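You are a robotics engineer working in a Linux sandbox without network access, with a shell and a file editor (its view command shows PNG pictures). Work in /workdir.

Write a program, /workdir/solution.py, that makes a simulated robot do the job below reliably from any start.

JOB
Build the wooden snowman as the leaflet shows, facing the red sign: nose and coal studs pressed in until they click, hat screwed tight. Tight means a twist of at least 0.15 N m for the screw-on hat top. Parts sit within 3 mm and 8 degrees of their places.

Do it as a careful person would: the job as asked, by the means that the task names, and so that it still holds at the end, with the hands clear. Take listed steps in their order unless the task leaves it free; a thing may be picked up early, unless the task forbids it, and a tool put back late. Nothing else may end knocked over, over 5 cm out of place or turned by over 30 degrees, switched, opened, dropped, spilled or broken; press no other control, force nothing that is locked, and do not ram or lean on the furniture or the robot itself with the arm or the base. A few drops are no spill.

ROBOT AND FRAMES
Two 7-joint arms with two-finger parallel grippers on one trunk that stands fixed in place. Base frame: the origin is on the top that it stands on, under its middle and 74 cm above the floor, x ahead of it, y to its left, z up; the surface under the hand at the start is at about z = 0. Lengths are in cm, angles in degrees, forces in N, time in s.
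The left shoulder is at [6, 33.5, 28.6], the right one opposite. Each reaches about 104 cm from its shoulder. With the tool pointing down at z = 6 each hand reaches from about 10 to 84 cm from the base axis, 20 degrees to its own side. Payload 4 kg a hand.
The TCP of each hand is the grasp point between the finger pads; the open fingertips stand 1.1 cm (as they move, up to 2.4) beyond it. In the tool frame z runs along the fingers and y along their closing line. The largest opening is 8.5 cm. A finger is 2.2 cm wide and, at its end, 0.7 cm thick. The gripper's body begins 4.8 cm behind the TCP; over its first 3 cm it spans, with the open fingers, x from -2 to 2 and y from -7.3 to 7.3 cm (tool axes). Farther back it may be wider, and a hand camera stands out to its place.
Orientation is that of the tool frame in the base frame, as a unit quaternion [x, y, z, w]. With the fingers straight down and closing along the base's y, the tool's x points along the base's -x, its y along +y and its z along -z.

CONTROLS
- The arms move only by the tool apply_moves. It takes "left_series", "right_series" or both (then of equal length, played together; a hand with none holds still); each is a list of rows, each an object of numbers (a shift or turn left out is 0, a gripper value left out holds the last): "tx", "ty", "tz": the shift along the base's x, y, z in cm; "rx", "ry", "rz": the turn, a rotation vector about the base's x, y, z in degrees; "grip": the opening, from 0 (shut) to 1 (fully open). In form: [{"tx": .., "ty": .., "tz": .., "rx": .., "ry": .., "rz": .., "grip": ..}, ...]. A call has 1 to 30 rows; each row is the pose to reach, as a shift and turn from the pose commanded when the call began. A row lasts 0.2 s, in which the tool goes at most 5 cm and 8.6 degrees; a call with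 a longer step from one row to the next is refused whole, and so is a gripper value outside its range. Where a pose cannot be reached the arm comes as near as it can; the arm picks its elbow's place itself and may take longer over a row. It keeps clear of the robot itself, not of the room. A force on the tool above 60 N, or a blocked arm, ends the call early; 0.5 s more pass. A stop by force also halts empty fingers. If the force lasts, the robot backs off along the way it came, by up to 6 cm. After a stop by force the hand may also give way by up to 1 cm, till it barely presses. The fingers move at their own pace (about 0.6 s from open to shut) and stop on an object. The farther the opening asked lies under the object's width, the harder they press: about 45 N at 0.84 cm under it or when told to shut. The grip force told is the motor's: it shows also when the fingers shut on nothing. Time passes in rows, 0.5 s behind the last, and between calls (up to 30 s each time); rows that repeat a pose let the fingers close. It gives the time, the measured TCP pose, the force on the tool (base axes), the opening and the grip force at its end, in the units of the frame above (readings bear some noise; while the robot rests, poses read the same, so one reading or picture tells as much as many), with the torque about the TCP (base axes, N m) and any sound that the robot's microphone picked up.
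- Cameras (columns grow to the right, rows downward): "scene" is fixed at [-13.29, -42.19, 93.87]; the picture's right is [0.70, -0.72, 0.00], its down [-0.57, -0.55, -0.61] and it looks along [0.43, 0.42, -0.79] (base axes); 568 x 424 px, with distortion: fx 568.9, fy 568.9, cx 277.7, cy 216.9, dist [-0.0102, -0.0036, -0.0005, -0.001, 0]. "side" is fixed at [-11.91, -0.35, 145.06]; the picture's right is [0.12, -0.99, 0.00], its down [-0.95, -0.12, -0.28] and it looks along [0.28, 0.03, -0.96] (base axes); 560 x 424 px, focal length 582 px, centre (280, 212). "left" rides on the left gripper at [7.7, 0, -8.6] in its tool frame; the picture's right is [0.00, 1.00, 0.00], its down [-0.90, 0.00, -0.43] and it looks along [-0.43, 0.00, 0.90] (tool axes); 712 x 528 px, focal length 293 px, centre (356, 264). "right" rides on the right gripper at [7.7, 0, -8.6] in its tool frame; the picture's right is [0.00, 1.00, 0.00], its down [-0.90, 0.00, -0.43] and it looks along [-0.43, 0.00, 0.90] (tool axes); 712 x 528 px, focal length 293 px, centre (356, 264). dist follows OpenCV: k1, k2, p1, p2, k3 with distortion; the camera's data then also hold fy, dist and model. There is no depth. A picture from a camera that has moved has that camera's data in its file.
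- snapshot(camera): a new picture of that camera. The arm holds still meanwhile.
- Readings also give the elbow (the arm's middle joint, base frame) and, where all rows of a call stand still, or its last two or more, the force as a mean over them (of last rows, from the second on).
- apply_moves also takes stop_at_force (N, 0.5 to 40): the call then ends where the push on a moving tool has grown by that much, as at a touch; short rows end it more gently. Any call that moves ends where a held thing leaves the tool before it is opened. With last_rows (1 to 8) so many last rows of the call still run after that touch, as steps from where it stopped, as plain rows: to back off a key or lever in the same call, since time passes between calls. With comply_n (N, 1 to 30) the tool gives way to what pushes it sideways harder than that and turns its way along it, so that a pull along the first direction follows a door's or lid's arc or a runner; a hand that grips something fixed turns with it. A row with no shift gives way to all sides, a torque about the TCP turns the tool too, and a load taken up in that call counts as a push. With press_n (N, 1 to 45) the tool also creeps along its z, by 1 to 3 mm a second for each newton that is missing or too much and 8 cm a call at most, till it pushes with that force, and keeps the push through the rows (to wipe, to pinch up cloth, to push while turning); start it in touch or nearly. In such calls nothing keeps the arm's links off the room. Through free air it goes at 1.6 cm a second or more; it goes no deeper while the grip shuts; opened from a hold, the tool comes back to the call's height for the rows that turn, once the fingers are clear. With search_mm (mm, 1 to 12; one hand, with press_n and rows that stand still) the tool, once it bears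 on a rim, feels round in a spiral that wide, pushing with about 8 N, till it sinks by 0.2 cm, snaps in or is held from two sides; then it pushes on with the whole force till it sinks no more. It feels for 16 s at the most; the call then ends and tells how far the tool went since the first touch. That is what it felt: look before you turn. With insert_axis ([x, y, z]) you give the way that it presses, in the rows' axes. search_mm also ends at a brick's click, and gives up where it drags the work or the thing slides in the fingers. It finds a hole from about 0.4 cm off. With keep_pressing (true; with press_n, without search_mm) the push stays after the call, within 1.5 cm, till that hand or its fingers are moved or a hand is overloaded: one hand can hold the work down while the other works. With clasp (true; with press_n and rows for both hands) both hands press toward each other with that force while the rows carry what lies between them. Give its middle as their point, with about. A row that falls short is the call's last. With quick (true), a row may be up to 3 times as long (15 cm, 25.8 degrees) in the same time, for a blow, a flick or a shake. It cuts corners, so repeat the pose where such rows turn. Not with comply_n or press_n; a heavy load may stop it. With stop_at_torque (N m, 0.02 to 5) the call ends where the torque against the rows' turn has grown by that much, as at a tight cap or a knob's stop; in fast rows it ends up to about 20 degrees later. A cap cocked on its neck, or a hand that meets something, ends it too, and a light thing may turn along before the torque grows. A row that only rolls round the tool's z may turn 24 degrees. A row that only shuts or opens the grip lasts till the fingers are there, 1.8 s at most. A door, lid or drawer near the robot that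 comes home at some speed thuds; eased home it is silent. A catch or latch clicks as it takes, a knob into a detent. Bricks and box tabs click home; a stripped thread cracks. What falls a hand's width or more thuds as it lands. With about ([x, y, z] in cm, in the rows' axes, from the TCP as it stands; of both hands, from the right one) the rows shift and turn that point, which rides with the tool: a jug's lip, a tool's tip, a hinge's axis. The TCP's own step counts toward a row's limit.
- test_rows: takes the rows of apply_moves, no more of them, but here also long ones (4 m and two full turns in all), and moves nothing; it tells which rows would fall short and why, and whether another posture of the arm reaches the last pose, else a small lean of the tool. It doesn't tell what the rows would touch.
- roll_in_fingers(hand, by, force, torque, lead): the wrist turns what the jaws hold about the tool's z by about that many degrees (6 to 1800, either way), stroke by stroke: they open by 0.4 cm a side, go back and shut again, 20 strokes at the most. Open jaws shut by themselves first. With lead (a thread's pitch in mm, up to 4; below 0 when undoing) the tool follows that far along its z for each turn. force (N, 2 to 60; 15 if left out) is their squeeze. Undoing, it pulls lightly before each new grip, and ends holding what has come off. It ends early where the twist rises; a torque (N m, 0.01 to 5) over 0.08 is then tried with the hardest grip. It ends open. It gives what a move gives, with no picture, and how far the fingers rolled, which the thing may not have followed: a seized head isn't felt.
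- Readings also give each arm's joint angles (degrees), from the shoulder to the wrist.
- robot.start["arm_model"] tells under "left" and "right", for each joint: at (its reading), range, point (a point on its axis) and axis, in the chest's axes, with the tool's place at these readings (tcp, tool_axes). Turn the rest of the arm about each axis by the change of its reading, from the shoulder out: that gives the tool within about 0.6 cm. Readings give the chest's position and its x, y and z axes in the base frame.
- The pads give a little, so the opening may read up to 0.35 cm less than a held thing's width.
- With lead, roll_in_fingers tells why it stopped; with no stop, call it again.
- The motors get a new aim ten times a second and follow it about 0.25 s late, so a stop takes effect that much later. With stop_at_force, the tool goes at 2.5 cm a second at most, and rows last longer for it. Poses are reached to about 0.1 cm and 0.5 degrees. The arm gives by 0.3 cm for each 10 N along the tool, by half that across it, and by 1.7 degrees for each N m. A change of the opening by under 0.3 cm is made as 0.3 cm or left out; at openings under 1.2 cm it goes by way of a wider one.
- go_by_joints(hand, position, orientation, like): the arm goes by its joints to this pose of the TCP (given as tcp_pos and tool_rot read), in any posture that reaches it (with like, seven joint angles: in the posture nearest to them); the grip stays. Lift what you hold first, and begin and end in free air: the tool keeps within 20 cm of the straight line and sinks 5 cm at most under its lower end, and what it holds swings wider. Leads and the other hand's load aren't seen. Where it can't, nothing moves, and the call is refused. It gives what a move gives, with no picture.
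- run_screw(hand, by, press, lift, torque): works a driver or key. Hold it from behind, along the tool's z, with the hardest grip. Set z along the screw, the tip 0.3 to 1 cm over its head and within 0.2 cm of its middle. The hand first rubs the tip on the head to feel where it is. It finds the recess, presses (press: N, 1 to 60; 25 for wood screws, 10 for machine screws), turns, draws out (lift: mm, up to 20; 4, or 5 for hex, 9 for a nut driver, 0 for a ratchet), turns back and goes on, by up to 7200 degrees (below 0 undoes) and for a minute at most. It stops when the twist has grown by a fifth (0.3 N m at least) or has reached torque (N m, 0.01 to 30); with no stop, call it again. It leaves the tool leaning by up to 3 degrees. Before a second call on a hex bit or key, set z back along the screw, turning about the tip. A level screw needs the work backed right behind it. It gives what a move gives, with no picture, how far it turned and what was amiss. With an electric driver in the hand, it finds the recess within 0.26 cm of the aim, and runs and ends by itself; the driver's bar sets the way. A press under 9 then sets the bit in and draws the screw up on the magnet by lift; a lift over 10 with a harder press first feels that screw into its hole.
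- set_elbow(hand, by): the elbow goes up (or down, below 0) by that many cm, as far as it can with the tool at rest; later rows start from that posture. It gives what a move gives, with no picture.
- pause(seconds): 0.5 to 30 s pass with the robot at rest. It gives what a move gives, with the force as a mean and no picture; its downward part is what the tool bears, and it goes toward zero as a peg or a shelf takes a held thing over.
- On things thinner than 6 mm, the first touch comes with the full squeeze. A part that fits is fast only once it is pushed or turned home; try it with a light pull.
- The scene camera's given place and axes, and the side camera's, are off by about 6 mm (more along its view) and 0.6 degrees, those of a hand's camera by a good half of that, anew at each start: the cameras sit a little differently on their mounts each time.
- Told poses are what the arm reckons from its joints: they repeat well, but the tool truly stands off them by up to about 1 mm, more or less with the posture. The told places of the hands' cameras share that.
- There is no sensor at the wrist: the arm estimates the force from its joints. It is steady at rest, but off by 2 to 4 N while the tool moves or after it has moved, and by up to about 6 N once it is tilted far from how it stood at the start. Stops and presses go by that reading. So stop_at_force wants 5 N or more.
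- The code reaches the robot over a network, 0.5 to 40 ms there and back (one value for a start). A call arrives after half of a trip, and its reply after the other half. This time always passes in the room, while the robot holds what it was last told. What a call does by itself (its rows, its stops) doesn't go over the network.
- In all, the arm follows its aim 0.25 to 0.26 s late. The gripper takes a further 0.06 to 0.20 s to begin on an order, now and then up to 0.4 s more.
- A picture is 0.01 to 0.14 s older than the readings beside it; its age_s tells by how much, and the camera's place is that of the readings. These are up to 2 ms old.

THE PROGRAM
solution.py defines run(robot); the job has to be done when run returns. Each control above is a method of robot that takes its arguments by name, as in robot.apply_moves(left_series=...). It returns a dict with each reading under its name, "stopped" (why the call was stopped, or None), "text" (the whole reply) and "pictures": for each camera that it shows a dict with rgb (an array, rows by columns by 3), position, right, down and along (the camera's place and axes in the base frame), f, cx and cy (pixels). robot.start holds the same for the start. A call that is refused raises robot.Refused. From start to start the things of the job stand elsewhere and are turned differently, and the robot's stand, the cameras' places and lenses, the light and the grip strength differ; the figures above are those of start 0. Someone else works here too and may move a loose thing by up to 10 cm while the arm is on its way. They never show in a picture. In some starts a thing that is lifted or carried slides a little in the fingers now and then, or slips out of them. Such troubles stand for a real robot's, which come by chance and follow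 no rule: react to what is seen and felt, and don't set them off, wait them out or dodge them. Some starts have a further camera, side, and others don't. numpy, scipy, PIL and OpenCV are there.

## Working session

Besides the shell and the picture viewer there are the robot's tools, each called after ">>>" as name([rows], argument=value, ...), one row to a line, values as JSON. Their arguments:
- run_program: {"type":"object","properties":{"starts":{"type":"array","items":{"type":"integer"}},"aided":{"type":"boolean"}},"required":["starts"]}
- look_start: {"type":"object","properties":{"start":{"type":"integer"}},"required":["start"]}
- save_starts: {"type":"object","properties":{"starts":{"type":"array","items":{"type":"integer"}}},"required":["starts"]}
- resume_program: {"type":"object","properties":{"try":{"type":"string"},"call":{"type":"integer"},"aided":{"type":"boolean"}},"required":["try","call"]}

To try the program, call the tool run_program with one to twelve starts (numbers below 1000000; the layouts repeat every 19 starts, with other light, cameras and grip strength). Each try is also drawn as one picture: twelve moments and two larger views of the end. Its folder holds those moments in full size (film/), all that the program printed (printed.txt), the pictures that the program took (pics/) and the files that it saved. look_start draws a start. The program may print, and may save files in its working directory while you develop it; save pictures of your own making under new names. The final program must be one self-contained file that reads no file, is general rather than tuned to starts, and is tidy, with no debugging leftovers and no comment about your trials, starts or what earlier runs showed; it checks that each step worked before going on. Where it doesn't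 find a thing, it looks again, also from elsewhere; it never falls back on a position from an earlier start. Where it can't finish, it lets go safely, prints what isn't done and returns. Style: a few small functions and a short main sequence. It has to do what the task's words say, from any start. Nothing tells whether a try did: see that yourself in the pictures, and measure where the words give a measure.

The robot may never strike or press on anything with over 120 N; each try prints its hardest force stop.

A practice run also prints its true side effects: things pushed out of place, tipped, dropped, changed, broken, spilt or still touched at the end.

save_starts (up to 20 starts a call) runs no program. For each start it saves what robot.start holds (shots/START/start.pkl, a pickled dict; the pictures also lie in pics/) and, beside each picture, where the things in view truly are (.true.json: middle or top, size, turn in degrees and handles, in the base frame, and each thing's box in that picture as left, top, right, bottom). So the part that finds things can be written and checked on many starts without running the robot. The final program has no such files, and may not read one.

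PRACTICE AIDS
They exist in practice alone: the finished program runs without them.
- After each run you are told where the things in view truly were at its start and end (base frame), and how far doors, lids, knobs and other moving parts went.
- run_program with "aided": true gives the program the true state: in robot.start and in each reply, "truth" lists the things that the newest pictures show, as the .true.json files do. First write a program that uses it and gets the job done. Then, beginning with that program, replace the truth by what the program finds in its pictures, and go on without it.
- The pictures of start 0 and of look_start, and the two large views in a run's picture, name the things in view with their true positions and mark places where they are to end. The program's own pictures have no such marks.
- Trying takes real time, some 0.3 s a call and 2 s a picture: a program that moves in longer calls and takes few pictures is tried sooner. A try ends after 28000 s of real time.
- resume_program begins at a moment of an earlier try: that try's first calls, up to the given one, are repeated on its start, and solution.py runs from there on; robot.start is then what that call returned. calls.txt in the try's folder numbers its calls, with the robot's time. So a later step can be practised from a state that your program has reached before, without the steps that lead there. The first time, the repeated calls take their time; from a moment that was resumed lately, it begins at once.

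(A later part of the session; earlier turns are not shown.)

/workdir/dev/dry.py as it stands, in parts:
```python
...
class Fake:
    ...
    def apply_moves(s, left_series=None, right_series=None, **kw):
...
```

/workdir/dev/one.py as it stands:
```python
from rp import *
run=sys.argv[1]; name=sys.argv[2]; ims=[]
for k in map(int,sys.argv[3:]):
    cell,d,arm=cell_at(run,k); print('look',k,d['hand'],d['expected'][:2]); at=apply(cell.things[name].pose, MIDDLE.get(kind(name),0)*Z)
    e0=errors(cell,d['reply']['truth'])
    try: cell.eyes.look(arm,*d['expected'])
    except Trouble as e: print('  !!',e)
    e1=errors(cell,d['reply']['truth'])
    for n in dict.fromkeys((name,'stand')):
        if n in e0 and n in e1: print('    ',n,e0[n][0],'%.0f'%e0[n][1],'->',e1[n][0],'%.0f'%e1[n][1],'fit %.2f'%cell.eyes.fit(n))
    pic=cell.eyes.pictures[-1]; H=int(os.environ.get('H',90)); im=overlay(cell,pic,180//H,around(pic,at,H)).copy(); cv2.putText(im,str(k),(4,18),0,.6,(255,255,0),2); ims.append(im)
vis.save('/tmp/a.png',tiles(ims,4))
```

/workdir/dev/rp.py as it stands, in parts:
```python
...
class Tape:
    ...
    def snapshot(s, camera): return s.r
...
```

View /tmp/a.png

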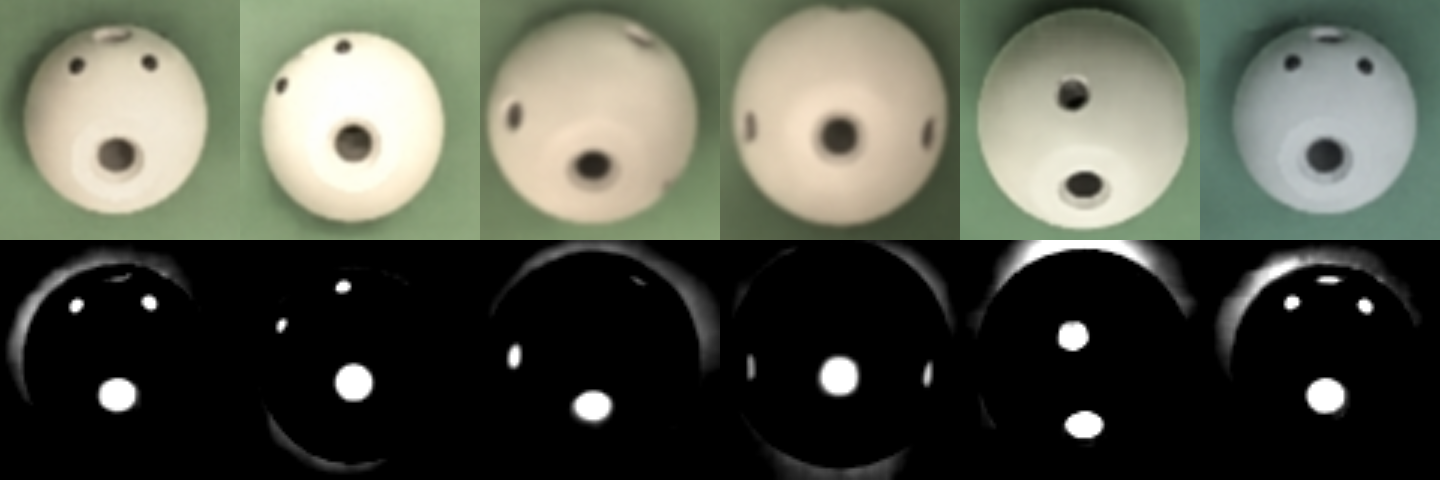

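```bash
cd /workdir; F() { grep -v '^\[[0-9]*\] [0-9]*s' runs/022_start$1/log.txt | cut -c1-200; }; F 305 | grep -A2000 '>> fetch nose' | grep -v 'way to look' | grep -v 'None 0' | head -90; grep -A2000 '>> insert nose' runs/022_start305/log.txt | cut -c1-220 | sed -n 1,75p
```

```text
>> fetch nose
>> set_aside nose
   plan nose [21.28 -6.04  1.11] [30.37 13.88 14.46] ('right', 0.49, 'h', 2.35, 'tilt 104', 'cam', 'high') 0.3s
   plan nose [19.66 -2.18  1.11] [30.37 13.88 14.46] ('right', 0.49, 'h', 2.35, 'tilt 104', 'cam', 'high') 0.3s
   plan nose [18.04 -0.93  1.11] [30.37 13.88 14.46] ('right', 0.51, 'h', 2.35, 'tilt 104', 'cam', 'high') 0.3s
   plan nose [18.28 -0.03  1.11] [30.37 13.88 14.46] ('right', 0.51, 'h', 2.35, 'tilt 104', 'cam', 'low') 0.1s
   plan nose [ 14.14 -10.32   1.46] [30.37 13.88 14.46] ('right', 0.51, 'h', 2.35, 'tilt 104', 'cam', 'high') 0.3s
   plan nose [ 16.6  -18.8    1.46] [30.37 13.88 14.46] ('left', 0.32, 'h', 2.35, 'tilt 104', 'cam', 'high') 0.2s
   plan nose [ 18.33 -18.82   1.96] [30.37 13.88 14.46] ('left', 0.34, 'h', 2.35, 'tilt 104', 'cam', 'high') 0.2s
   plan nose [ 26.63 -37.59   1.96] [30.37 13.88 14.46] ('left', 0.36, 'h', 2.35, 'tilt 104', 'cam', 'high') 0.2s
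>> nudge nose
   way to get at the nose right 1.39 z [-0.71  0.   -0.71] x [-0.71  0.    0.71]
[966] look 148 right nose
     see nose * 1 0.89 0.02 43 0.74
     err nose[ 0.02  0.12 -0.01]-5
!! set_aside the nose could not be gripped as it lay
>> search nose
>> survey
[975] look 149 right
     refit leaflet 0.43
[978] look 150 right
[981] look 151 right
[990] look 152 left
[993] look 153 left
[996] look 154 left
   locate nose 6.0 4.8 0.7
>> fetch nose
   plan nose [  4.81 -12.47   1.17] [30.46 13.89 14.46] ('left', 0.35, 'h', 2.35, 'tilt 105', 'cam', 'low') 0.2s
>> take nose
   way to the nose left 0.35 z [-0. -0. -1.] x [-0.95 -0.31  0.  ]
[1000] look 155 left nose
     see nose * 1 0.85 0.03 43 0.93
     err nose[ 0.01 -0.    0.02]1
>> insert nose
   way to the place of the nose left 0.62 z [-0.11 -0.99  0.  ] x [ 0.99 -0.11  0.  ]
   tree search
[1028] look 156 right head
     see leaflet  1 0.93 0.00 38 0.47
     see head * 0 1.00 1.00 0 0.00
     see nose  1 0.27 0.00 22 0.45
     err head[ 0.01 -0.09  0.05]-1 nose*[ 1.03 -0.08 -0.14]-1
[1029] look 157 left
     refit nose 0.27
     err nose*[ 0.54  0.38 -0.07]0
[1031] look 158 right head
     see leaflet  1 0.94 0.00 38 0.47
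     see head * 0 1.00 1.00 0 0.00
     err head[ 0.01 -0.09  0.05]-1 nose*[ 0.4   0.26 -0.03]-0
[1032] look 159 left
     err nose*[ 0.39  0.26 -0.05]0
>> hold_stand
   way to hold the stand right 0.92 z [-0.16  0.85 -0.5 ] x [-0.09  0.49  0.87]
[1042] look 160 right head
     see head * 0 1.00 1.00 0 0.00
     err head[ 0.01 -0.08  0.05]-1 nose*[ 0.4   0.18 -0.05]1
[1043] look 161 left
     err nose*[ 0.3   0.26 -0.02]1
[1047] look 162 right
     err nose*[0.52 0.16 0.01]1
   offset [-0.16  0.28  0.41] 1.1
[1052] look 163 left nose
     refit big 0.42 nose 0.15
     see nose * 1 0.12 0.00 56 0.27
   locate nose 0.9 1.6 -0.1 2.0
!! insert not where it should be: nose
>> search nose
   tree search
[1066] look 164 left
     refit leaflet 0.33
     see leaflet  0 0.95 0.00 28 0.39
[1073] look 165 left
   locate nose 1.5 1.6 -0.6 -1.8
!! search the nose is not in sight
>> clear_away
cpu 216.206562014 real 3322.681975841522
>> insert nose
   way to the place of the nose left 0.62 z [-0.11 -0.99  0.  ] x [ 0.99 -0.11  0.  ]
   tree search
[1006] 2338s go_by l [  4.22 -12.6   13.87] F [-2.2 -1.1 -1.2] w 1.23 [87 31 -5 99  0 51 71] dq 2   
[1007] 2339s go_by l [  1.39 -11.75  22.12] F [-1.4  1.2  0. ] w 1.23 [88 24 -6 93 -4 63 72] dq 0   
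[1008] 2341s go_by l [-1.28 -9.18 30.54] F [-0.5 -0.2 -0.2] w 1.23 [87 17 -9 87 -6 76 72] dq 0   
[1009] 2342s go_by l [ 6.05 -7.28 28.18] F [-0.9 -0.1 -0.1] w 1.23 [ 77  20  -5  89 -10  79  72] dq 2   
[1010] 2344s go_by l [12.29 -4.16 26.43] F [-0.8 -0.3 -2.1] w 1.23 [ 62  23 -10  90 -11  83  70] dq 2   
[1011] 2345s go_by l [17.41 -0.43 25.3 ] F [-1.3 -0.5  0.2] w 1.23 [ 52  26  -6  91 -15  87  70] dq 1   
[1012] 2347s go_by l [21.36  3.65 24.54] F [-0.6  0.5 -0.1] w 1.23 [ 38  29  -9  92 -17  90  68] dq 1   
[1013] 2348s go_by l [24.44  7.85 24.43] F [-3.9  0.9 -0.4] w 1.23 [ 27  32  -7  94 -21  93  68] dq 0   
[1014] 2350s go_by l [26.9  11.99 24.8 ] F [-2.4  0.5 -0.8] w 1.23 [ 13  35  -9  95 -23  96  66] dq 1   
[1015] 2351s go_by l [28.84 16.07 25.44] F [-2.8  0.9 -0.5] w 1.23 [  2  38  -7  97 -26 100  67] dq 0   
[1016] 2353s go_by l [30.51 20.17 26.48] F [-1.5  2.2 -1.6] w 1.23 [-10  41  -8  98 -28 104  65] dq 1   
[1017] 2354s go_by l [31.75 24.65 27.68] F [-3.5  1.6 -0.9] w 1.23 [-22  43  -6  99 -31 108  65] dq 0   
[1018] 2355s go_by l [32.61 29.43 29.13] F [-3.7  1.2  0. ] w 1.23 [-35  46  -8 101 -34 111  64] dq 0   
[1019] 2357s go_by l [32.82 34.58 30.56] F [-2.2 -1.2 -1.5] w 1.23 [-47  49  -7 102 -37 114  63] dq 0   
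[1020] 2359s go_by l [27.1  35.17 19.25] F [-2.2 -0.4  0. ] w 1.23 [-45  57  12 112 -32 101  89] dq 1   
[1021] 2362s go_by l [17.18 34.77 12.62] F [-1.5  0.  -0.3] w 1.23 [-40  65  33 123 -28  89 117] dq 1   
[1022] 2363s go_by l [22.97 25.13 11.99] F [-1.3  0.6 -2.8] w 1.23 [-37  67  14 129 -42  81 112] dq 1   
[1023] 2365s go_by l [25.48 15.15 14.42] F [-2.4 -1.7 -1.8] w 1.23 [-31  70  -2 135 -56  74 110] dq 1   
   way to look there right 0.91 z [-0.13  0.22 -0.97] x [-0.48  0.84  0.26]
[1024] 2368s go_by r [ 29.55 -57.49  36.43] F [ 1.1 -0.9 -1.6] w 0.0 [-56   3  -7  93  -3  83  13] dq 7   
[1025] 2372s go_by r [ 44.15 -40.56  34.48] F [ 1.8 -0.9 -0.4] w 0.0 [-18   9  -1  90  -7  79  34] dq 0   
[1026] 2374s go_by r [ 46.1  -15.7   32.17] F [ 0.3 -1.4  2. ] w 0.0 [ 14  15  -2  88 -11  74  55] dq 1   
[1027] 2377s go_by r [32.04  7.75 29.59] F [ 0.1 -1.6  1. ] w 0.0 [ 48  21  -1  85 -14  70  76] dq 1   
[1028] look 156 right head
     see leaflet  1 0.93 0.00 38 0.47
     see head * 0 1.00 1.00 0 0.00
     see nose  1 0.27 0.00 22 0.45
     err head[ 0.01 -0.09  0.05]-1 nose*[ 1.03 -0.08 -0.14]-1
[1029] look 157 left
     refit nose 0.27
     err nose*[ 0.54  0.38 -0.07]0
[1030] 2380s apply l [25.71 14.78 14.47] F [-2.3 -2.2 -1.6] w 1.23 [-33  72  -1 138 -60  73 114]    
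[1031] look 158 right head
     see leaflet  1 0.94 0.00 38 0.47
     see head * 0 1.00 1.00 0 0.00
     err head[ 0.01 -0.09  0.05]-1 nose*[ 0.4   0.26 -0.03]-0
[1032] look 159 left
     err nose*[ 0.39  0.26 -0.05]0
[1033] 2382s apply l [26.51 14.97 14.56] F [-1.4 -1.6 -1.9] w 1.23 [-34  72  -2 138 -60  73 113]    
>> hold_stand
   way to hold the stand right 0.92 z [-0.16  0.85 -0.5 ] x [-0.09  0.49  0.87]
[1034] 2384s go_by r [32.35  7.13 32.01] F [-0.1 -1.  -1.5] w 0.0 [ 47  20  -1  82 -14  74  76] dq 1   
[1035] 2386s go_by r [40.25  1.73 22.31] F [0.7 0.  0.8] w 0.0 [ 58  20  14 100  -2  47  63] dq 0   
[1036] 2389s go_by r [43.72 -4.04 17.42] F [-0.7 -2.9  1.3] w 0.0 [ 65  20  25 120  12  18  48] dq 2   
[1037] 2391s go_by r [41.   -7.01 15.14] F [-0.6 -0.7  1.1] w 0.0 [ 76  20  40 138  21  -9  38] dq 1   
[1038] 2394s go_by r [43.29  0.82  7.68] F [ 0.3 -2.7  0.3] w 0.0 [ 45  37  17 130  52 -33  18] dq 2   
[1039] 2396s go_by r [36.26  4.29  6.5 ] F [-1.4 -2.6 -0.2] w 0.0 [ 16  54  -2 121  86 -58  -5] dq 2   
[1040] 2399s apply r [35.63  7.69  4.3 ] F [-2.2 -0.8 -0.2] w 0.0 [ 19  58  -4 119  81 -56  -4] {'stop_at_force': 8}   
[1041] 2400s apply r [35.56  7.71  3.87] F [-4.5 -9.5 26. ] w 0.0 [ 18  59  -5 118  81 -57  -2] {'press_n': 30}   
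[1042] look 160 right head
     see head * 0 1.00 1.00 0 0.00
     err head[ 0.01 -0.08  0.05]-1 nose*[ 0.4   0.18 -0.05]1
[1043] look 161 left
     err nose*[ 0.3   0.26 -0.02]1
[1044] 2403s apply l [26.95 15.11 14.46] F [-0.9 -1.2 -1.7] w 1.23 [-33  72  -2 137 -60  74 112]    
[1045] 2404s apply l [27.76 15.2  14.57] F [-7.2  0.  -1. ] w 1.23 [-33  71  -2 136 -60  75 110] {'stop_at_force': 8}   
[1046] 2406s apply l [27.89 15.23 14.59] F [-7.5  0.8  0.2] w 1.23 [-33  71  -2 135 -60  75 110] {'press_n': 9}   
[1047] look 162 right
     err nose*[0.52 0.16 0.01]1
   offset [-0.16  0.28  0.41] 1.1
[1048] 2410s apply l [27.74 15.35 14.5 ] F [-0.8 -2.  -1.1] w 2.03 [-33  71  -2 135 -60  75 110]    
[1049] 2411s apply l [25.72 14.94 14.54] F [-1.7 -1.4  0.1] w 2.03 [-34  72  -1 139 -60  72 114]    
[1050] 2412s apply r [35.62  7.78  3.95] F [-1.5 -1.4  0.5] w 0.0 [ 19  58  -5 118  81 -56  -4]    
[1051] 2414s apply r [36.22  4.25  6.32] F [-0.6 -0.6  0.4] w 0.0 [ 15  54  -3 121  87 -57  -6]    
[1052] look 163 left nose
     refit big 0.42 nose 0.15
     see nose * 1 0.12 0.00 56 0.27
   locate nose 0.9 1.6 -0.1 2.0
!! insert not where it should be: nose
>> search nose
   way to look there left 0.61 z [ 0. -0. -1.] x [-0.5   0.87 -0.  ]
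[1053] 2420s go_by r [36.88  1.14  9.82] F [-0.1 -2.4  0.4] w 0.0 [  6  49  -8 122  96 -54 -12] dq 1   
```

```bash
cd /workdir/dev; export OMP_NUM_THREADS=1; H=60 python one.py 022:305 nose 156 157 158 159 160 161 162 163
```

```text
look 156 right ('head',)
     see leaflet  1 0.93 0.00 38 0.47
     see head * 0 1.00 1.00 0 0.00
     see nose  1 0.27 0.00 22 0.45
     nose [ 0.18 -0.08 -0.04] -1 -> [ 1.11  0.   -0.13] -1 fit 0.45
     stand [0.08 0.08 0.01] -1 -> [0.08 0.08 0.01] -1 fit 1.00
look 157 left ()
     refit nose 0.27
     nose [ 1.11  0.   -0.13] -1 -> [ 0.6   0.45 -0.07] 0 fit 0.51
     stand [0.08 0.08 0.01] -1 -> [0.06 0.07 0.01] -1 fit 0.96
look 158 right ('head',)
     see leaflet  1 0.94 0.00 38 0.47
     see head * 0 1.00 1.00 0 0.00
     nose [ 0.57  0.5  -0.02] -0 -> [ 0.46  0.33 -0.02] -0 fit 1.00
     stand [0.06 0.07 0.01] -1 -> [0.06 0.07 0.01] -1 fit 1.00
look 159 left ()
     nose [ 0.46  0.33 -0.02] -0 -> [ 0.45  0.33 -0.04] 0 fit 0.71
     stand [0.06 0.07 0.01] -1 -> [0.06 0.07 0.01] -1 fit 0.94
look 160 right ('head',)
     see head * 0 1.00 1.00 0 0.00
     nose [ 0.36  0.33 -0.04] 1 -> [ 0.36  0.33 -0.04] 1 fit 1.00
     stand [0.06 0.07 0.01] -1 -> [-0.04  0.14  0.01] -0 fit 0.77
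look 161 left ()
     nose [ 0.36  0.33 -0.04] 1 -> [ 0.35  0.35 -0.01] 1 fit 0.78
     stand [-0.04  0.14  0.01] -0 -> [0.05 0.09 0.01] -0 fit 0.96
look 162 right ()
     nose [ 0.44  0.4  -0.08] 1 -> [ 0.44  0.4  -0.08] 1 fit 1.00
     stand [-0.15 -0.01 -0.09] 2 -> [-0.09  0.24 -0.09] 0 fit 0.52
look 163 left ('nose',)
     refit big 0.42 nose 0.15
     see nose * 1 0.12 0.00 56 0.27
   locate nose 0.9 1.6 -0.1 2.0
  !! not where it should be: nose
     stand [0.01 0.14 0.01] 0 -> [0.08 0.04 0.01] -0 fit 0.96
```

View /tmp/a.png

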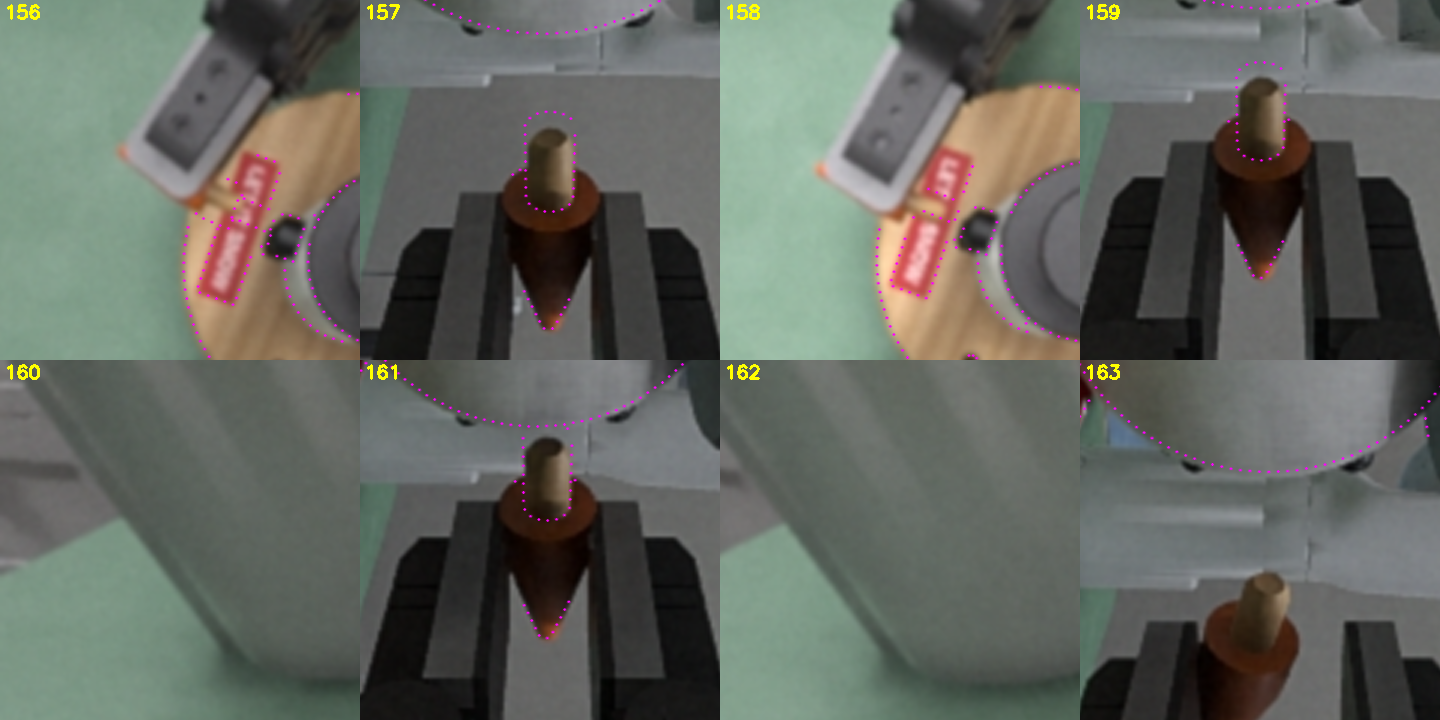

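```bash
cd /workdir; grep -A48 '>> set_aside tree' runs/022_start309/log.txt | cut -c1-200 | head -52; echo; grep -A45 '>> set_aside tree' runs/022_start311/log.txt | cut -c1-200 | head -42
```

```text
>> set_aside tree
   plan tree [33.29  9.75  0.  ] [40.   -9.    0.05] ('right', 0.91, 'h', 2.1, 'tilt 0', 'cam', 'low') 0.5s
>> take tree
   way to the tree right 0.91 z [-0.  0. -1.] x [ 0.61 -0.79 -0.  ]
[31] 89s apply r [ 32.84 -45.63  17.8 ] F [-2.3  1.9 -0.2] w 4.53 [-37   8   5 128 -23  45 -77]    
[32] 91s go_by r [ 40.78 -36.59  17.11] F [-1.4  0.7 -0.2] w 4.53 [-17  16  -1 118 -16  47 -86] dq 0   
[33] 93s go_by r [ 44.96 -22.88  15.83] F [-3.1  0.4  0.8] w 4.53 [  9  23   1 109 -11  49 -94] dq 0   
[34] 95s go_by r [42.96 -6.41 14.08] F [-2.8 -0.9  1.3] w 4.53 [  33   30    0   99   -6   51 -102] dq 0   
[35] 96s go_by r [33.23  9.78 11.9 ] F [-1.6  1.1  0.7] w 4.53 [  57   38    0   90    0   52 -110] dq 0   
[36] look 9 right tree
     see tree * 1 0.97 0.02 53 0.91
     err tree[ 0.01 -0.1  -0.05]0
[37] 98s apply r [33.31  9.88 10.97] F [-1.3  0.6  1.5] w 4.53 [  57   39    0   90    0   52 -110]    
[38] 101s apply r [33.29  9.87  3.96] F [-2.1  3.8  2.5] w 4.53 [  58   45    0   93    0   42 -110] {'stop_at_force': 12}   
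[39] 102s apply r [33.3   9.89  4.  ] F [-2.   3.8  2.5] w 4.53 [  58   45    0   93    0   42 -110]    
[40] 103s apply r [33.3   9.88  3.98] F [-2.4  4.2  1. ] w 3.15 [  58   45    0   93    0   42 -110]    
[41] 105s apply r [33.3   9.91  7.54] F [-0.9  1.9  0.3] w 3.15 [  58   42    1   92    0   46 -110]    
>> put_down tree
   way to put the tree down right 1.03 z [ 0. -0. -1.] x [ 0.26 -0.97  0.  ]
[42] 106s go_by r [38.03  0.52  7.56] F [-0.9  2.6  0.2] w 3.15 [  47   37    1  101   -1   41 -109] dq 1   
[43] 107s go_by r [39.97 -9.08  7.54] F [-2.1  0.6  1.3] w 3.15 [  36   33    2  111   -1   36 -109] dq 2   
[44] 109s apply r [40.05 -8.96  4.05] F [ 0.8  2.6 -0.1] w 3.15 [  36   37    2  112   -2   30 -109] {'stop_at_force': 7}   
[45] 110s apply r [40.04 -8.96  4.04] F [1.1 2.3 0.2] w 4.0 [  37   38    2  112   -2   31 -109]    
[46] 112s apply r [40.04 -8.92  7.55] F [-3.   1.7  0.1] w 4.0 [  37   33    2  110   -2   36 -109]    
   way to look there right 0.96 z [ 0.25 -0.07 -0.97] x [-0.93  0.25 -0.26]
[47] 118s go_by r [39.88 -9.18 10.55] F [-1.8  1.1  0.9] w 4.0 [ 39  28  -1 113  12  36  -5] dq 1   
[48] 124s go_by r [39.96 -8.99 13.85] F [-1.4  1.2 -2.4] w 4.0 [ 42  23  -4 116  25  36 101] dq 3   
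[49] look 10 right tree
     refit tree 0.00
     see tree * 1 0.00 0.99 59 0.05
   locate tree 0.9 2.2 4.5
     err tree[-0.08 -0.02  0.09]-4
!! put_down not where it should be: tree
>> set_up stand
>> set_aside tree
   plan tree [39.24 -6.53  2.05] [40.   -9.    0.05] ('right', 0.52, 'h', 2.1, 'tilt 50', 'cam', 'low') 0.5s
>> take tree
   way to the tree right 0.52 z [ 0.7  -0.38 -0.6 ] x [ 0.45 -0.42  0.79]
[50] 128s go_by r [34.87 10.99 11.91] F [-2.6  1.4  1.1] w 4.0 [ 54  30  -1 114 -11  11  76] dq 3   
[51] 131s go_by r [36.41 19.57 12.1 ] F [-1.3  1.3  0.8] w 4.0 [ 67  36   2 113 -49 -13  54] dq 2   
[52] 133s go_by r [37.79 13.92  9.31] F [-2.4  1.1  0.7] w 4.0 [ 75  43   0 111 -88 -38  34] dq 0   
[53] 136s go_by r [30.6  -1.64  7.57] F [-1.2  0.1 -0.5] w 4.0 [  86   50    0  110 -126  -63   12] dq 0   
[54] 137s apply r [30.64 -1.57  7.55] F [-1.5 -0.9 -0.5] w 4.53 [  86   50    0  109 -126  -64   12]    
[55] look 11 right tree
     see tree * 1 0.87 0.04 91 0.86
     err tree[-0.08  0.01  0.09]-3
[56] 138s apply r [31.36 -1.95  6.92] F [ 0.3  1.5 -0.3] w 4.53 [  85   51    0  110 -125  -62   11]    
[57] 142s apply r [36.15 -4.63  2.74] F [-1.  -0.8  0.5] w 4.53 [  82   56    5  113 -117  -53    6] {'stop_at_force': 12}   
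[58] 143s apply r [36.22 -4.53  2.73] F [-2.4 -0.9  0.4] w 4.53 [  82   56    5  113 -117  -53    6]    
[59] 144s apply r [36.21 -4.54  2.72] F [-2.4 -0.9  0.4] w 3.15 [  82   56    5  113 -117  -53    6]    
[60] 145s apply r [36.17 -4.52  6.26] F [-2.4  0.4 -2.2] w 3.15 [  81   51    4  114 -118  -56   10]    
>> put_down tree

>> set_aside tree
   plan tree [42.26 15.06  0.  ] [34.   39.    0.05] ('left', 0.95, 'h', 2.1, 'tilt 0', 'cam', 'low') 0.5s
>> take tree
   way to the tree left 0.95 z [ 0.  0. -1.] x [-0.79 -0.61 -0.  ]
[49] 119s apply l [23.81 32.91 11.2 ] F [-0.4 -1.   0.6] w 4.46 [-48  32 -66 135  32  51 138]    
[50] 120s go_by l [33.62 25.47 10.93] F [-1.3 -0.3  0.5] w 4.46 [-22  31 -48 122  26  48 118] dq 1   
[51] 122s go_by l [42.25 15.03 11.93] F [-1.9  0.2  2.6] w 4.46 [  5  31 -30 109  21  45  96] dq 1   
[52] look 9 left tree
     see tree * 1 0.99 0.01 51 0.96
     err tree[ 0.05  0.08 -0.05]0
[53] 124s apply l [42.28 15.07 10.99] F [-1.4 -1.   1.1] w 4.46 [  6  32 -29 110  22  44  95]    
[54] 127s apply l [42.26 15.01  3.96] F [-1.3  0.3  1.1] w 4.46 [ 10  40 -24 113  28  33  90] {'stop_at_force': 12}   
[55] 128s apply l [42.31 15.    3.95] F [-1.6  0.1  1.3] w 4.46 [  9  40 -24 113  28  33  90]    
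[56] 129s apply l [42.29 15.    3.93] F [-1.3  0.2  1.2] w 3.2 [  9  40 -24 113  28  33  90]    
[57] 131s apply l [42.33 15.05  7.47] F [-0.7 -0.3 -0.4] w 3.2 [  7  36 -27 112  25  38  93]    
>> put_down tree
   way to put the tree down left 0.94 z [ 0. -0. -1.] x [-0.14 -0.99  0.  ]
[58] 132s go_by l [42.25 15.17 10.78] F [-0.8 -0.8  1. ] w 3.2 [  4  32 -30 110  23  43  95] dq 1   
[59] 133s go_by l [43.55 22.93 10.94] F [-0.2 -2.   1.3] w 3.2 [ -6  30 -28 113  20  42 103] dq 1   
[60] 134s go_by l [43.25 30.45 11.05] F [ 0.3 -0.9  1.3] w 3.2 [-16  28 -26 116  18  40 110] dq 0   
[61] 136s go_by l [41.54 37.57 11.29] F [ 0.5 -0.5  0.7] w 3.2 [-27  26 -26 118  16  39 117] dq 0   
[62] 137s go_by l [38.64 43.87 11.34] F [-0.1 -0.1  0.9] w 3.2 [-38  24 -24 121  15  38 123] dq 1   
[63] 139s go_by l [36.33 41.24 11.34] F [-0.8 -0.2  1.6] w 3.2 [-41  23 -32 126  20  36 104] dq 0   
[64] 140s go_by l [34.02 39.04 11.46] F [ 0.1 -0.9  1.2] w 3.2 [-45  22 -40 130  24  36  85] dq 1   
[65] 142s go_by l [33.96 39.03  7.44] F [ 1.1 -0.8  1.7] w 3.2 [-37  27 -32 133  32  27  76] dq 1   
[66] 144s apply l [34.03 38.81  4.07] F [-1.6 -0.9 -0.7] w 3.2 [-30  32 -24 135  39  19  71] {'stop_at_force': 7}   
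[67] 145s apply l [34.04 38.81  4.07] F [-1.5 -0.9 -0.7] w 4.03 [-30  32 -24 135  39  19  71]    
[68] 146s apply l [34.07 38.88  7.47] F [ 0.4 -0.4  0.6] w 4.03 [-38  27 -33 133  32  27  77]    
   way to look there left 0.9 z [ 0.  0. -1.] x [-0.97 -0.26 -0.  ]
[69] 148s go_by l [33.99 39.   12.67] F [-0.9  1.2  0.8] w 4.03 [-47  20 -43 129  22  38  87] dq 2   
[70] 150s go_by l [39.43 37.26 14.69] F [ 0.1 -0.1  0.4] w 4.03 [-48  28 -55 118  30  50 108] dq 2   
[71] 152s go_by l [37.17 39.85 15.9 ] F [0.2 0.  1.6] w 4.03 [-62  29 -68 121  34  53 140] dq 2   
[72] 153s go_by l [37.17 39.83 13.41] F [-0.5  1.1  0.3] w 4.03 [-59  32 -64 123  38  49 136] dq 2   
[73] look 10 left tree
     refit tree 0.04
     see tree * 1 0.00 0.92 47 0.06
   locate tree 2.1 1.8 3.1
     err tree[-0.    0.03 -0.27]2
!! put_down not where it should be: tree
>> set_up stand
>> set_aside stand
   plan stand [18.6   2.24 -0.  ] [30.   14.    0.05] ('left', 0.91, 'h', 16.5, 'tilt 0', 'cam', 'low') 0.4s
```

```bash
cd /workdir; grep -A40 '>> fetch tree' runs/022_start306/log.txt | cut -c1-200 | head -52; echo; grep -A65 '>> insert big' runs/022_start309/log.txt | cut -c1-220 | head -100
```

```text
>> fetch tree
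   plan tree [16.48 -5.22  0.  ] [30.79 11.97  0.91] ('right', 0.64, 'h', 2.1, 'tilt 20', 'cam', 'low') 3.4s
>> take tree
   way to the tree right 0.64 z [-0.32  0.13 -0.94] x [ 0.87 -0.36 -0.34]
[1036] 2370s go_by l [45.26 28.14 18.66] F [ 0.9 -3.1  0.3] w 8.47 [ -8  27   2 100 -23  67 -32] dq 2   
[1037] 2372s go_by l [40.36 46.43 25.44] F [ 2.  -2.4 -0.6] w 8.47 [-34  17   0  99 -15  74 -24] dq 0   
[1038] 2374s go_by l [27.02 58.97 31.89] F [ 2.7 -2.4  0.6] w 8.47 [-57   7   2  97  -8  80 -15] dq 1   
[1039] 2376s go_by l [ 9.95 62.02 38.06] F [ 1.5 -1.3  0.3] w 8.47 [-81  -3   1  96   0  87  -7] dq 1   
[1040] 2378s go_by r [32.81  0.8  15.46] F [-1.  -1.3 -1.1] w 2.45 [ 38  26   1 107 -28  49 107] dq 0   
[1041] 2382s go_by r [ 18.62 -12.38  20.12] F [-0.5 -1.9  0.3] w 2.45 [ 37   3   3 130 -23  56  32] dq 2   
[1042] 2387s go_by r [21.22 -7.21 16.29] F [-0.7 -2.1  0. ] w 2.45 [ 41  17   1 121 -23  53 -47] dq 0   
[1043] 2389s go_by r [19.52 -6.5  11.4 ] F [-2.  -1.  -0.5] w 2.45 [ 42  23  -2 126 -27  43 -44] dq 1   
[1044] 2390s apply r [19.53 -6.51 11.41] F [-2.1 -1.  -0.6] w 4.51 [ 42  23  -2 126 -27  43 -44]    
[1045] look 182 right tree
     see tree * 1 0.97 0.01 62 0.87
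     err tree[-0.02 -0.03 -0.05]0
[1046] 2392s apply r [19.35 -6.51 10.41] F [-2.2 -0.1  0.4] w 4.51 [ 42  24  -2 127 -28  40 -44]    
[1047] 2395s apply r [17.06 -5.54  3.85] F [-0.1 -1.5  0.4] w 4.51 [ 42  35  -8 132 -36  25 -38] {'stop_at_force': 12}   
[1048] 2396s apply r [17.07 -5.54  3.86] F [ 0.1 -1.1  1. ] w 4.51 [ 42  35  -8 131 -36  25 -37]    
[1049] 2398s apply r [17.07 -5.54  3.84] F [ 0.2 -1.3  1. ] w 3.18 [ 42  35  -8 131 -36  25 -37]    
[1050] 2400s apply r [17.11 -5.59  7.37] F [-1.7 -0.6 -1.2] w 3.18 [ 44  28  -5 130 -32  32 -42]    
>> clear_away
>> put_down tree
   plan tree [ 25.   -12.     0.05] [30.78 11.94  0.91] ('right', 0.65, 'h', 2.1, 'tilt 20', 'cam', 'low') 2.0s
   way to put the tree down right 1.01 z [-0.24  0.24 -0.94] x [ 0.67 -0.66 -0.34]
[1051] 2404s go_by r [21.56 -8.75  7.35] F [-2.3 -0.4  0.1] w 3.18 [ 33  28  -5 132 -33  32 -41] dq 0   
[1052] 2405s go_by r [ 25.42 -12.5    7.38] F [-1.1 -0.5  1.1] w 3.18 [ 25  27   0 133 -37  32 -37] dq 0   
[1053] 2407s apply r [ 25.36 -12.53   3.91] F [-1.6 -0.6  0.5] w 3.18 [ 22  34  -5 134 -42  25 -30] {'stop_at_force': 7}   
[1054] 2409s apply r [ 25.37 -12.52   3.91] F [-2.  -1.   0.6] w 4.03 [ 22  34  -5 134 -42  25 -30]    
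[1055] 2410s apply r [ 25.4  -12.56   7.34] F [-1.4 -1.2  0.3] w 4.03 [ 25  27   0 133 -37  32 -36]    
   way to look there right 0.91 z [ 0.  0. -1.] x [-1.  0. -0.]
[1056] 2417s go_by r [ 25.87 -12.44   9.97] F [-0.3  0.4  1. ] w 4.03 [ 33  22  -2 129 -18  35  50] dq 1   
[1057] 2422s go_by r [ 28.33 -12.06  13.45] F [-2.2 -1.6 -1.1] w 4.03 [ 43  16   0 126   0  38 137] dq 0   
[1058] look 183 right tree
     refit tree 0.02
     see tree * 1 0.03 0.90 44 0.14
   locate tree 2.4 1.6 3.4
     err tree[ 0.2  -0.03 -0.26]1
!! put_down not where it should be: tree
[1059] 2426s go_by r [ 37.49 -26.44  18.97] F [-1.2 -1.1  0.7] w 4.03 [ 11  11  -1 119   0  51 100] dq 0   
[1060] 2429s go_by r [ 36.67 -43.9   25.  ] F [-1.9 -0.6  1.1] w 4.03 [-16   6   4 111   0  63  65] dq 3   

>> insert big
   way to the place of the big right 0.86 z [-0.51  0.43 -0.74] x [ 0.56 -0.48 -0.67]
[298] 658s go_by r [19.79 -9.83  7.57] F [-3.   1.8 -0.5] w 5.73 [ 11  38  -8 134 -51  42 -14] dq 0   
[299] 660s go_by r [25.96 -9.66 10.16] F [-2.1  1.8  0.5] w 5.73 [ 10  37  -3 124 -46  54 -18] dq 0   
[300] 661s go_by r [ 31.15 -11.67  13.45] F [-2.2  1.6  1.2] w 5.73 [  8  36   2 115 -41  66 -20] dq 0   
[301] 663s go_by r [ 35.25 -15.26  17.43] F [-1.4  2.2 -0.4] w 5.73 [  8  34   8 105 -36  78 -23] dq 0   
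[302] 664s go_by r [37.22 -5.93 22.06] F [-0.7  0.7  0.6] w 5.73 [ 18  33   4  94 -37  82 -40] dq 0   
[303] 666s go_by r [35.2   4.29 28.3 ] F [-1.7  1.3 -0.5] w 5.73 [ 28  32   1  82 -39  86 -58] dq 0   
[304] 668s go_by r [32.25  6.74 23.98] F [-0.6  2.4 -0.4] w 5.73 [ 32  33   0  89 -41  77 -56] dq 0   
   way to look there left 0.89 z [-0.43 -0.75 -0.5 ] x [-0.25 -0.43  0.87]
[305] 673s go_by l [33.62 47.39 30.14] F [-0.8  0.1  0.7] w 6.6 [-49  17  -1  96 -20  91  70] dq 1   
[306] 678s go_by l [39.53 20.14 25.64] F [1.4 0.2 1.5] w 6.6 [-13  36  -1  96 -39  95 146] dq 1   
[307] look 44 left stand
     see stand * 1 0.97 0.00 226 0.94
     see hat  1 0.12 0.06 24 0.46
     err stand[-0.03 -0.07  0.02]-0 big*[ 0.08  0.06 -0.  ]15
[308] look 45 right
     err big*[ 0.1  -0.09 -0.1 ]15
[309] 681s apply r [32.27  6.77 23.23] F [-3.1  2.9  0. ] w 5.73 [ 33  33   0  90 -39  75 -57]    
[310] look 46 left stand
     see stand * 1 0.97 0.00 223 0.94
     see hat  1 0.12 0.07 24 0.46
     err stand[-0.03 -0.07  0.02]-0 big*[ 0.07 -0.03 -0.08]15
[311] look 47 right
     err big*[ 0.09 -0.   -0.11]15
[312] 684s apply r [32.3   6.73 22.51] F [-1.8  1.2  1.6] w 5.73 [ 33  33   0  90 -40  74 -56]    
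[313] look 48 left stand
     see stand * 1 0.97 0.00 219 0.93
     see hat  1 0.12 0.07 24 0.46
     err stand[-0.03 -0.08  0.02]-0 big*[ 0.01  0.06 -0.12]15
[314] look 49 right
     err big*[ 0.03  0.05 -0.1 ]15
[315] 686s apply r [32.24  6.79 22.09] F [-1.3  2.8  0.8] w 5.73 [ 33  34   0  91 -40  74 -56]    
[316] 687s apply r [32.29  6.79 20.44] F [-0.2  3.2 -0.6] w 5.73 [ 33  35   0  92 -40  72 -54] {'stop_at_force': 8}   
[317] 690s apply r [32.32  6.74 17.98] F [ 0.4  2.3 -2.4] w 5.73 [ 32  37  -1  93 -41  69 -51] {'stop_at_force': 10}  stopped in row 2 (right hand): the force on the tool changed by as much as was asked; the  
[318] look 50 left
     see hat  1 0.11 0.07 24 0.46
     err big*[-0.02  0.   -0.01]15
   offset [-0.01 -0.14 12.99] 0.3
!! insert the big did not go in
[319] 692s apply r [32.15  6.8  24.09] F [-2.3  2.  -0.2] w 5.73 [ 33  32   0  89 -39  76 -58]    
>> insert big
   way to the place of the big right 0.95 z [-0.48  0.42 -0.77] x [ 0.57 -0.51 -0.64]
[320] 697s go_by l [33.58 47.25 30.  ] F [ 0.7 -0.7  0. ] w 6.6 [-46  17   2  96 -20  91  70] dq 1   
[321] 701s go_by l [ 9.98 62.02 37.94] F [0.8 0.3 1.3] w 6.6 [-74  -3   8  96   1  87  -8] dq 8   
   way to look there left 0.84 z [-0.5  -0.87 -0.  ] x [-0. -0.  1.]
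[322] 705s go_by l [23.91 58.84 29.43] F [-1.   1.1  1.3] w 6.6 [-69  16  -6  94  -8  88  31] dq 1   
[323] 708s go_by l [34.45 48.6  22.57] F [-0.4  1.3  1.1] w 6.6 [-59  34 -16  93 -15  89  68] dq 0   
[324] 710s go_by l [39.67 34.63 18.5 ] F [1.6 0.8 2.2] w 6.6 [-48  53 -25  91 -22  90 105] dq 1   
[325] 713s go_by l [39.89 20.61 17.34] F [ 0.7 -0.4  2. ] w 6.6 [-35  72 -33  89 -30  92 143] dq 1   
[326] look 51 left stand
     refit hat 0.13
     see stand * 1 0.97 0.00 299 0.97
     see hat  1 0.27 0.00 24 0.25
     see stud1  1 0.36 0.56 10 1.00
     see stud2  1 0.27 0.59 15 0.80
     err stand[ 0.04 -0.    0.02]-0 big*[-0.02 -0.03 -0.08]15 hat[0.78 0.51 0.  ]0
[327] look 52 right
     err big*[-0.02  0.05 -0.07]15 hat[0.77 0.5  0.  ]0
[328] 715s apply r [32.36  6.67 23.26] F [-1.   2.1  1.7] w 5.73 [ 32  33   0  90 -40  74 -57]    
[329] look 53 left stand
     refit hat 0.29
     see stand * 1 0.97 0.00 297 0.98
     see hat  1 0.28 0.00 24 0.33
     see stud1  1 0.37 0.52 10 1.00
     see stud2  1 0.29 0.53 15 0.80
     err stand[ 0.01 -0.05  0.02]-0 big*[-0.01  0.03 -0.08]15 hat[0.97 0.51 0.  ]0
[330] look 54 right
     err big*[ 0.01 -0.   -0.09]15 hat[0.98 0.51 0.  ]0
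[331] 718s apply r [32.33  6.7  22.58] F [-1.8  2.2  1.8] w 5.73 [ 32  33   0  91 -40  73 -56]    
[332] look 55 left stand
     refit hat 0.33
     see stand * 1 0.97 0.00 298 0.98
     see hat  1 0.26 0.00 24 0.33
     see stud1  1 0.36 0.53 10 1.00
     see stud2  1 0.28 0.57 15 0.80
     err stand[ 0.02 -0.05  0.02]-0 big*[-0.02  0.02 -0.07]15 hat[1.07 0.4  0.  ]0
[333] look 56 right
     err big*[-0.02 -0.   -0.14]15 hat[1.07 0.4  0.  ]0
[334] 720s apply r [32.28  6.64 22.06] F [-0.7  2.1 -0.8] w 5.73 [ 32  34   0  91 -40  73 -56]    
[335] 721s apply r [32.33  6.69 20.45] F [-0.7  1.8  1.1] w 5.73 [ 32  35   0  92 -40  71 -55] {'stop_at_force': 8}   
[336] 728s apply r [32.32  6.72  5.08] F [-1.2  2.1  1.7] w 5.73 [ 31  50  -3  97 -45  55 -40] {'stop_at_force': 10}   
[337] look 57 left
     refit hat 0.38
     see hat  1 0.32 0.00 24 0.38
     err big*[0.03 0.1  0.11]16 hat[1.19 0.19 0.  ]0
   offset [-0.    0.02  0.21] 0.4
[338] 730s apply r [32.32  6.71  5.08] F [-2.4  0.8  1.5] w 6.55 [ 30  50  -4  98 -46  54 -40]    
[339] 733s apply r [32.29  6.56 23.97] F [-1.9  1.   1.4] w 6.55 [ 32  32  -2  90 -39  75 -58]    
[340] look 58 left big
     refit hat 0.33
     see big * 1 0.87 0.00 56 1.00
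     see hat  1 0.25 0.00 24 0.33
     see stud1  1 0.37 0.53 10 1.00
     see stud2  1 0.28 0.56 15 0.80
     err big[ 0.01 -0.   -0.  ]15 hat[1.15 0.14 0.  ]0
>> face big
   way to look there left 0.81 z [ 0.61  0.35 -0.71] x [-0.61 -0.35 -0.71]
[341] 738s go_by r [ 44.83 -15.35  27.65] F [-1.6  0.   0.2] w 6.55 [  4  23   1  92 -30  78 -45] dq 0   
[342] 740s go_by r [ 43.42 -38.9   31.05] F [-1.7  2.9 -1.5] w 6.55 [-24  14   1  93 -20  81 -32] dq 1   
```

```bash
cd /workdir; cp solution.py /tmp/solution_022.py; cat > solution.py <<'E'
import numpy as np
def run(robot):
    def show(tag):
        r = robot.snapshot(camera='right')
        print(tag, [(t['centre'], t['tilt']) for t in r['truth'] if 'tree' in t['name']])
    show('held')
    robot.apply_moves(right_series=[{'grip': 4.0/8.5}]*2); show('open')
    robot.pause(seconds=2); show('pause')
    robot.apply_moves(right_series=[{'tz': 1.2},{'tz': 2.4},{'tz': 3.5},{'tz': 3.5}]); show('up')
    robot.pause(seconds=2); show('pause')
E
```

```text
(no output)
```

>>> resume_program(try="022_start309", call=44, aided=true)

```text
start 309: the program ran to its end; ended at 117 s after 9 calls; force stops 0; side effects: none; picture: runs/023_start309/film.png
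truly, at the start (base frame, cm): snowman stand middle [21.4, -6.1, 9.3], turned 4.0 degrees; big snowball middle [17.0, 7.6, 2.7], turned -72.0 degrees; middle snowball middle [31.9, 20.1, 2.3], turned -88.0 degrees; snowman head middle [21.8, 16.6, 1.9], turned -67.0 degrees; knitted scarf ring middle [12.0, 23.5, 0.5], turned -151.0 degrees; top hat brim middle [21.5, -36.2, 0.6], turned 115.0 degrees; twig arm middle [38.2, -18.8, 3.5], turned -5.0 degrees; twig arm middle [37.7, -23.7, 3.5], turned -5.0 degrees; little fir tree middle [33.3, 9.9, 3.6], turned 34.0 degrees; toy broom middle [36.7, -34.7, 4.8], turned -95.0 degrees; screw-on hat top middle [55.0, -28.9, 1.2], turned 162.0 degrees; carrot nose middle [23.0, -25.3, 0.6], turned -1.0 degrees; coal stud middle [32.6, -44.4, 0.7], turned -55.0 degrees; coal stud middle [22.3, -18.5, 0.7], turned -132.0 degrees; snowman leaflet middle [55.5, 2.0, 13.3], turned -85.0 degrees; peg board middle [34.7, -26.5, 0.9], turned -95.0 degrees
truly, at the end (base frame, cm): snowman stand middle [21.4, -6.1, 9.3], turned 4.0 degrees; big snowball middle [17.0, 7.6, 2.7], turned -72.0 degrees; middle snowball middle [31.9, 20.1, 2.3], turned -88.0 degrees; snowman head middle [21.8, 16.6, 1.9], turned -67.0 degrees; knitted scarf ring middle [12.0, 23.5, 0.5], turned -151.0 degrees; top hat brim middle [21.5, -36.2, 0.6], turned 115.0 degrees; twig arm middle [38.2, -18.8, 3.5], turned -5.0 degrees; twig arm middle [37.7, -23.7, 3.5], turned -5.0 degrees; little fir tree middle [36.1, -5.4, 1.2], turned 55.0 degrees; toy broom middle [36.7, -34.7, 4.8], turned -95.0 degrees; screw-on hat top middle [55.0, -28.9, 1.2], turned 162.0 degrees; carrot nose middle [23.0, -25.3, 0.6], turned -1.0 degrees; coal stud middle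 [32.6, -44.4, 0.7], turned -55.0 degrees; coal stud middle [22.3, -18.5, 0.7], turned -132.0 degrees; snowman leaflet middle [55.5, 2.0, 13.3], turned -85.0 degrees; peg board middle [34.7, -26.5, 0.9], turned -95.0 degrees
held [([40.0, -9.0, 3.6], 2)]
open [([39.2, -9.1, 3.5], 17)]
pause [([39.2, -9.1, 3.5], 17)]
up [([36.1, -5.4, 1.2], 106)]
pause [([36.1, -5.4, 1.2], 106)]
```

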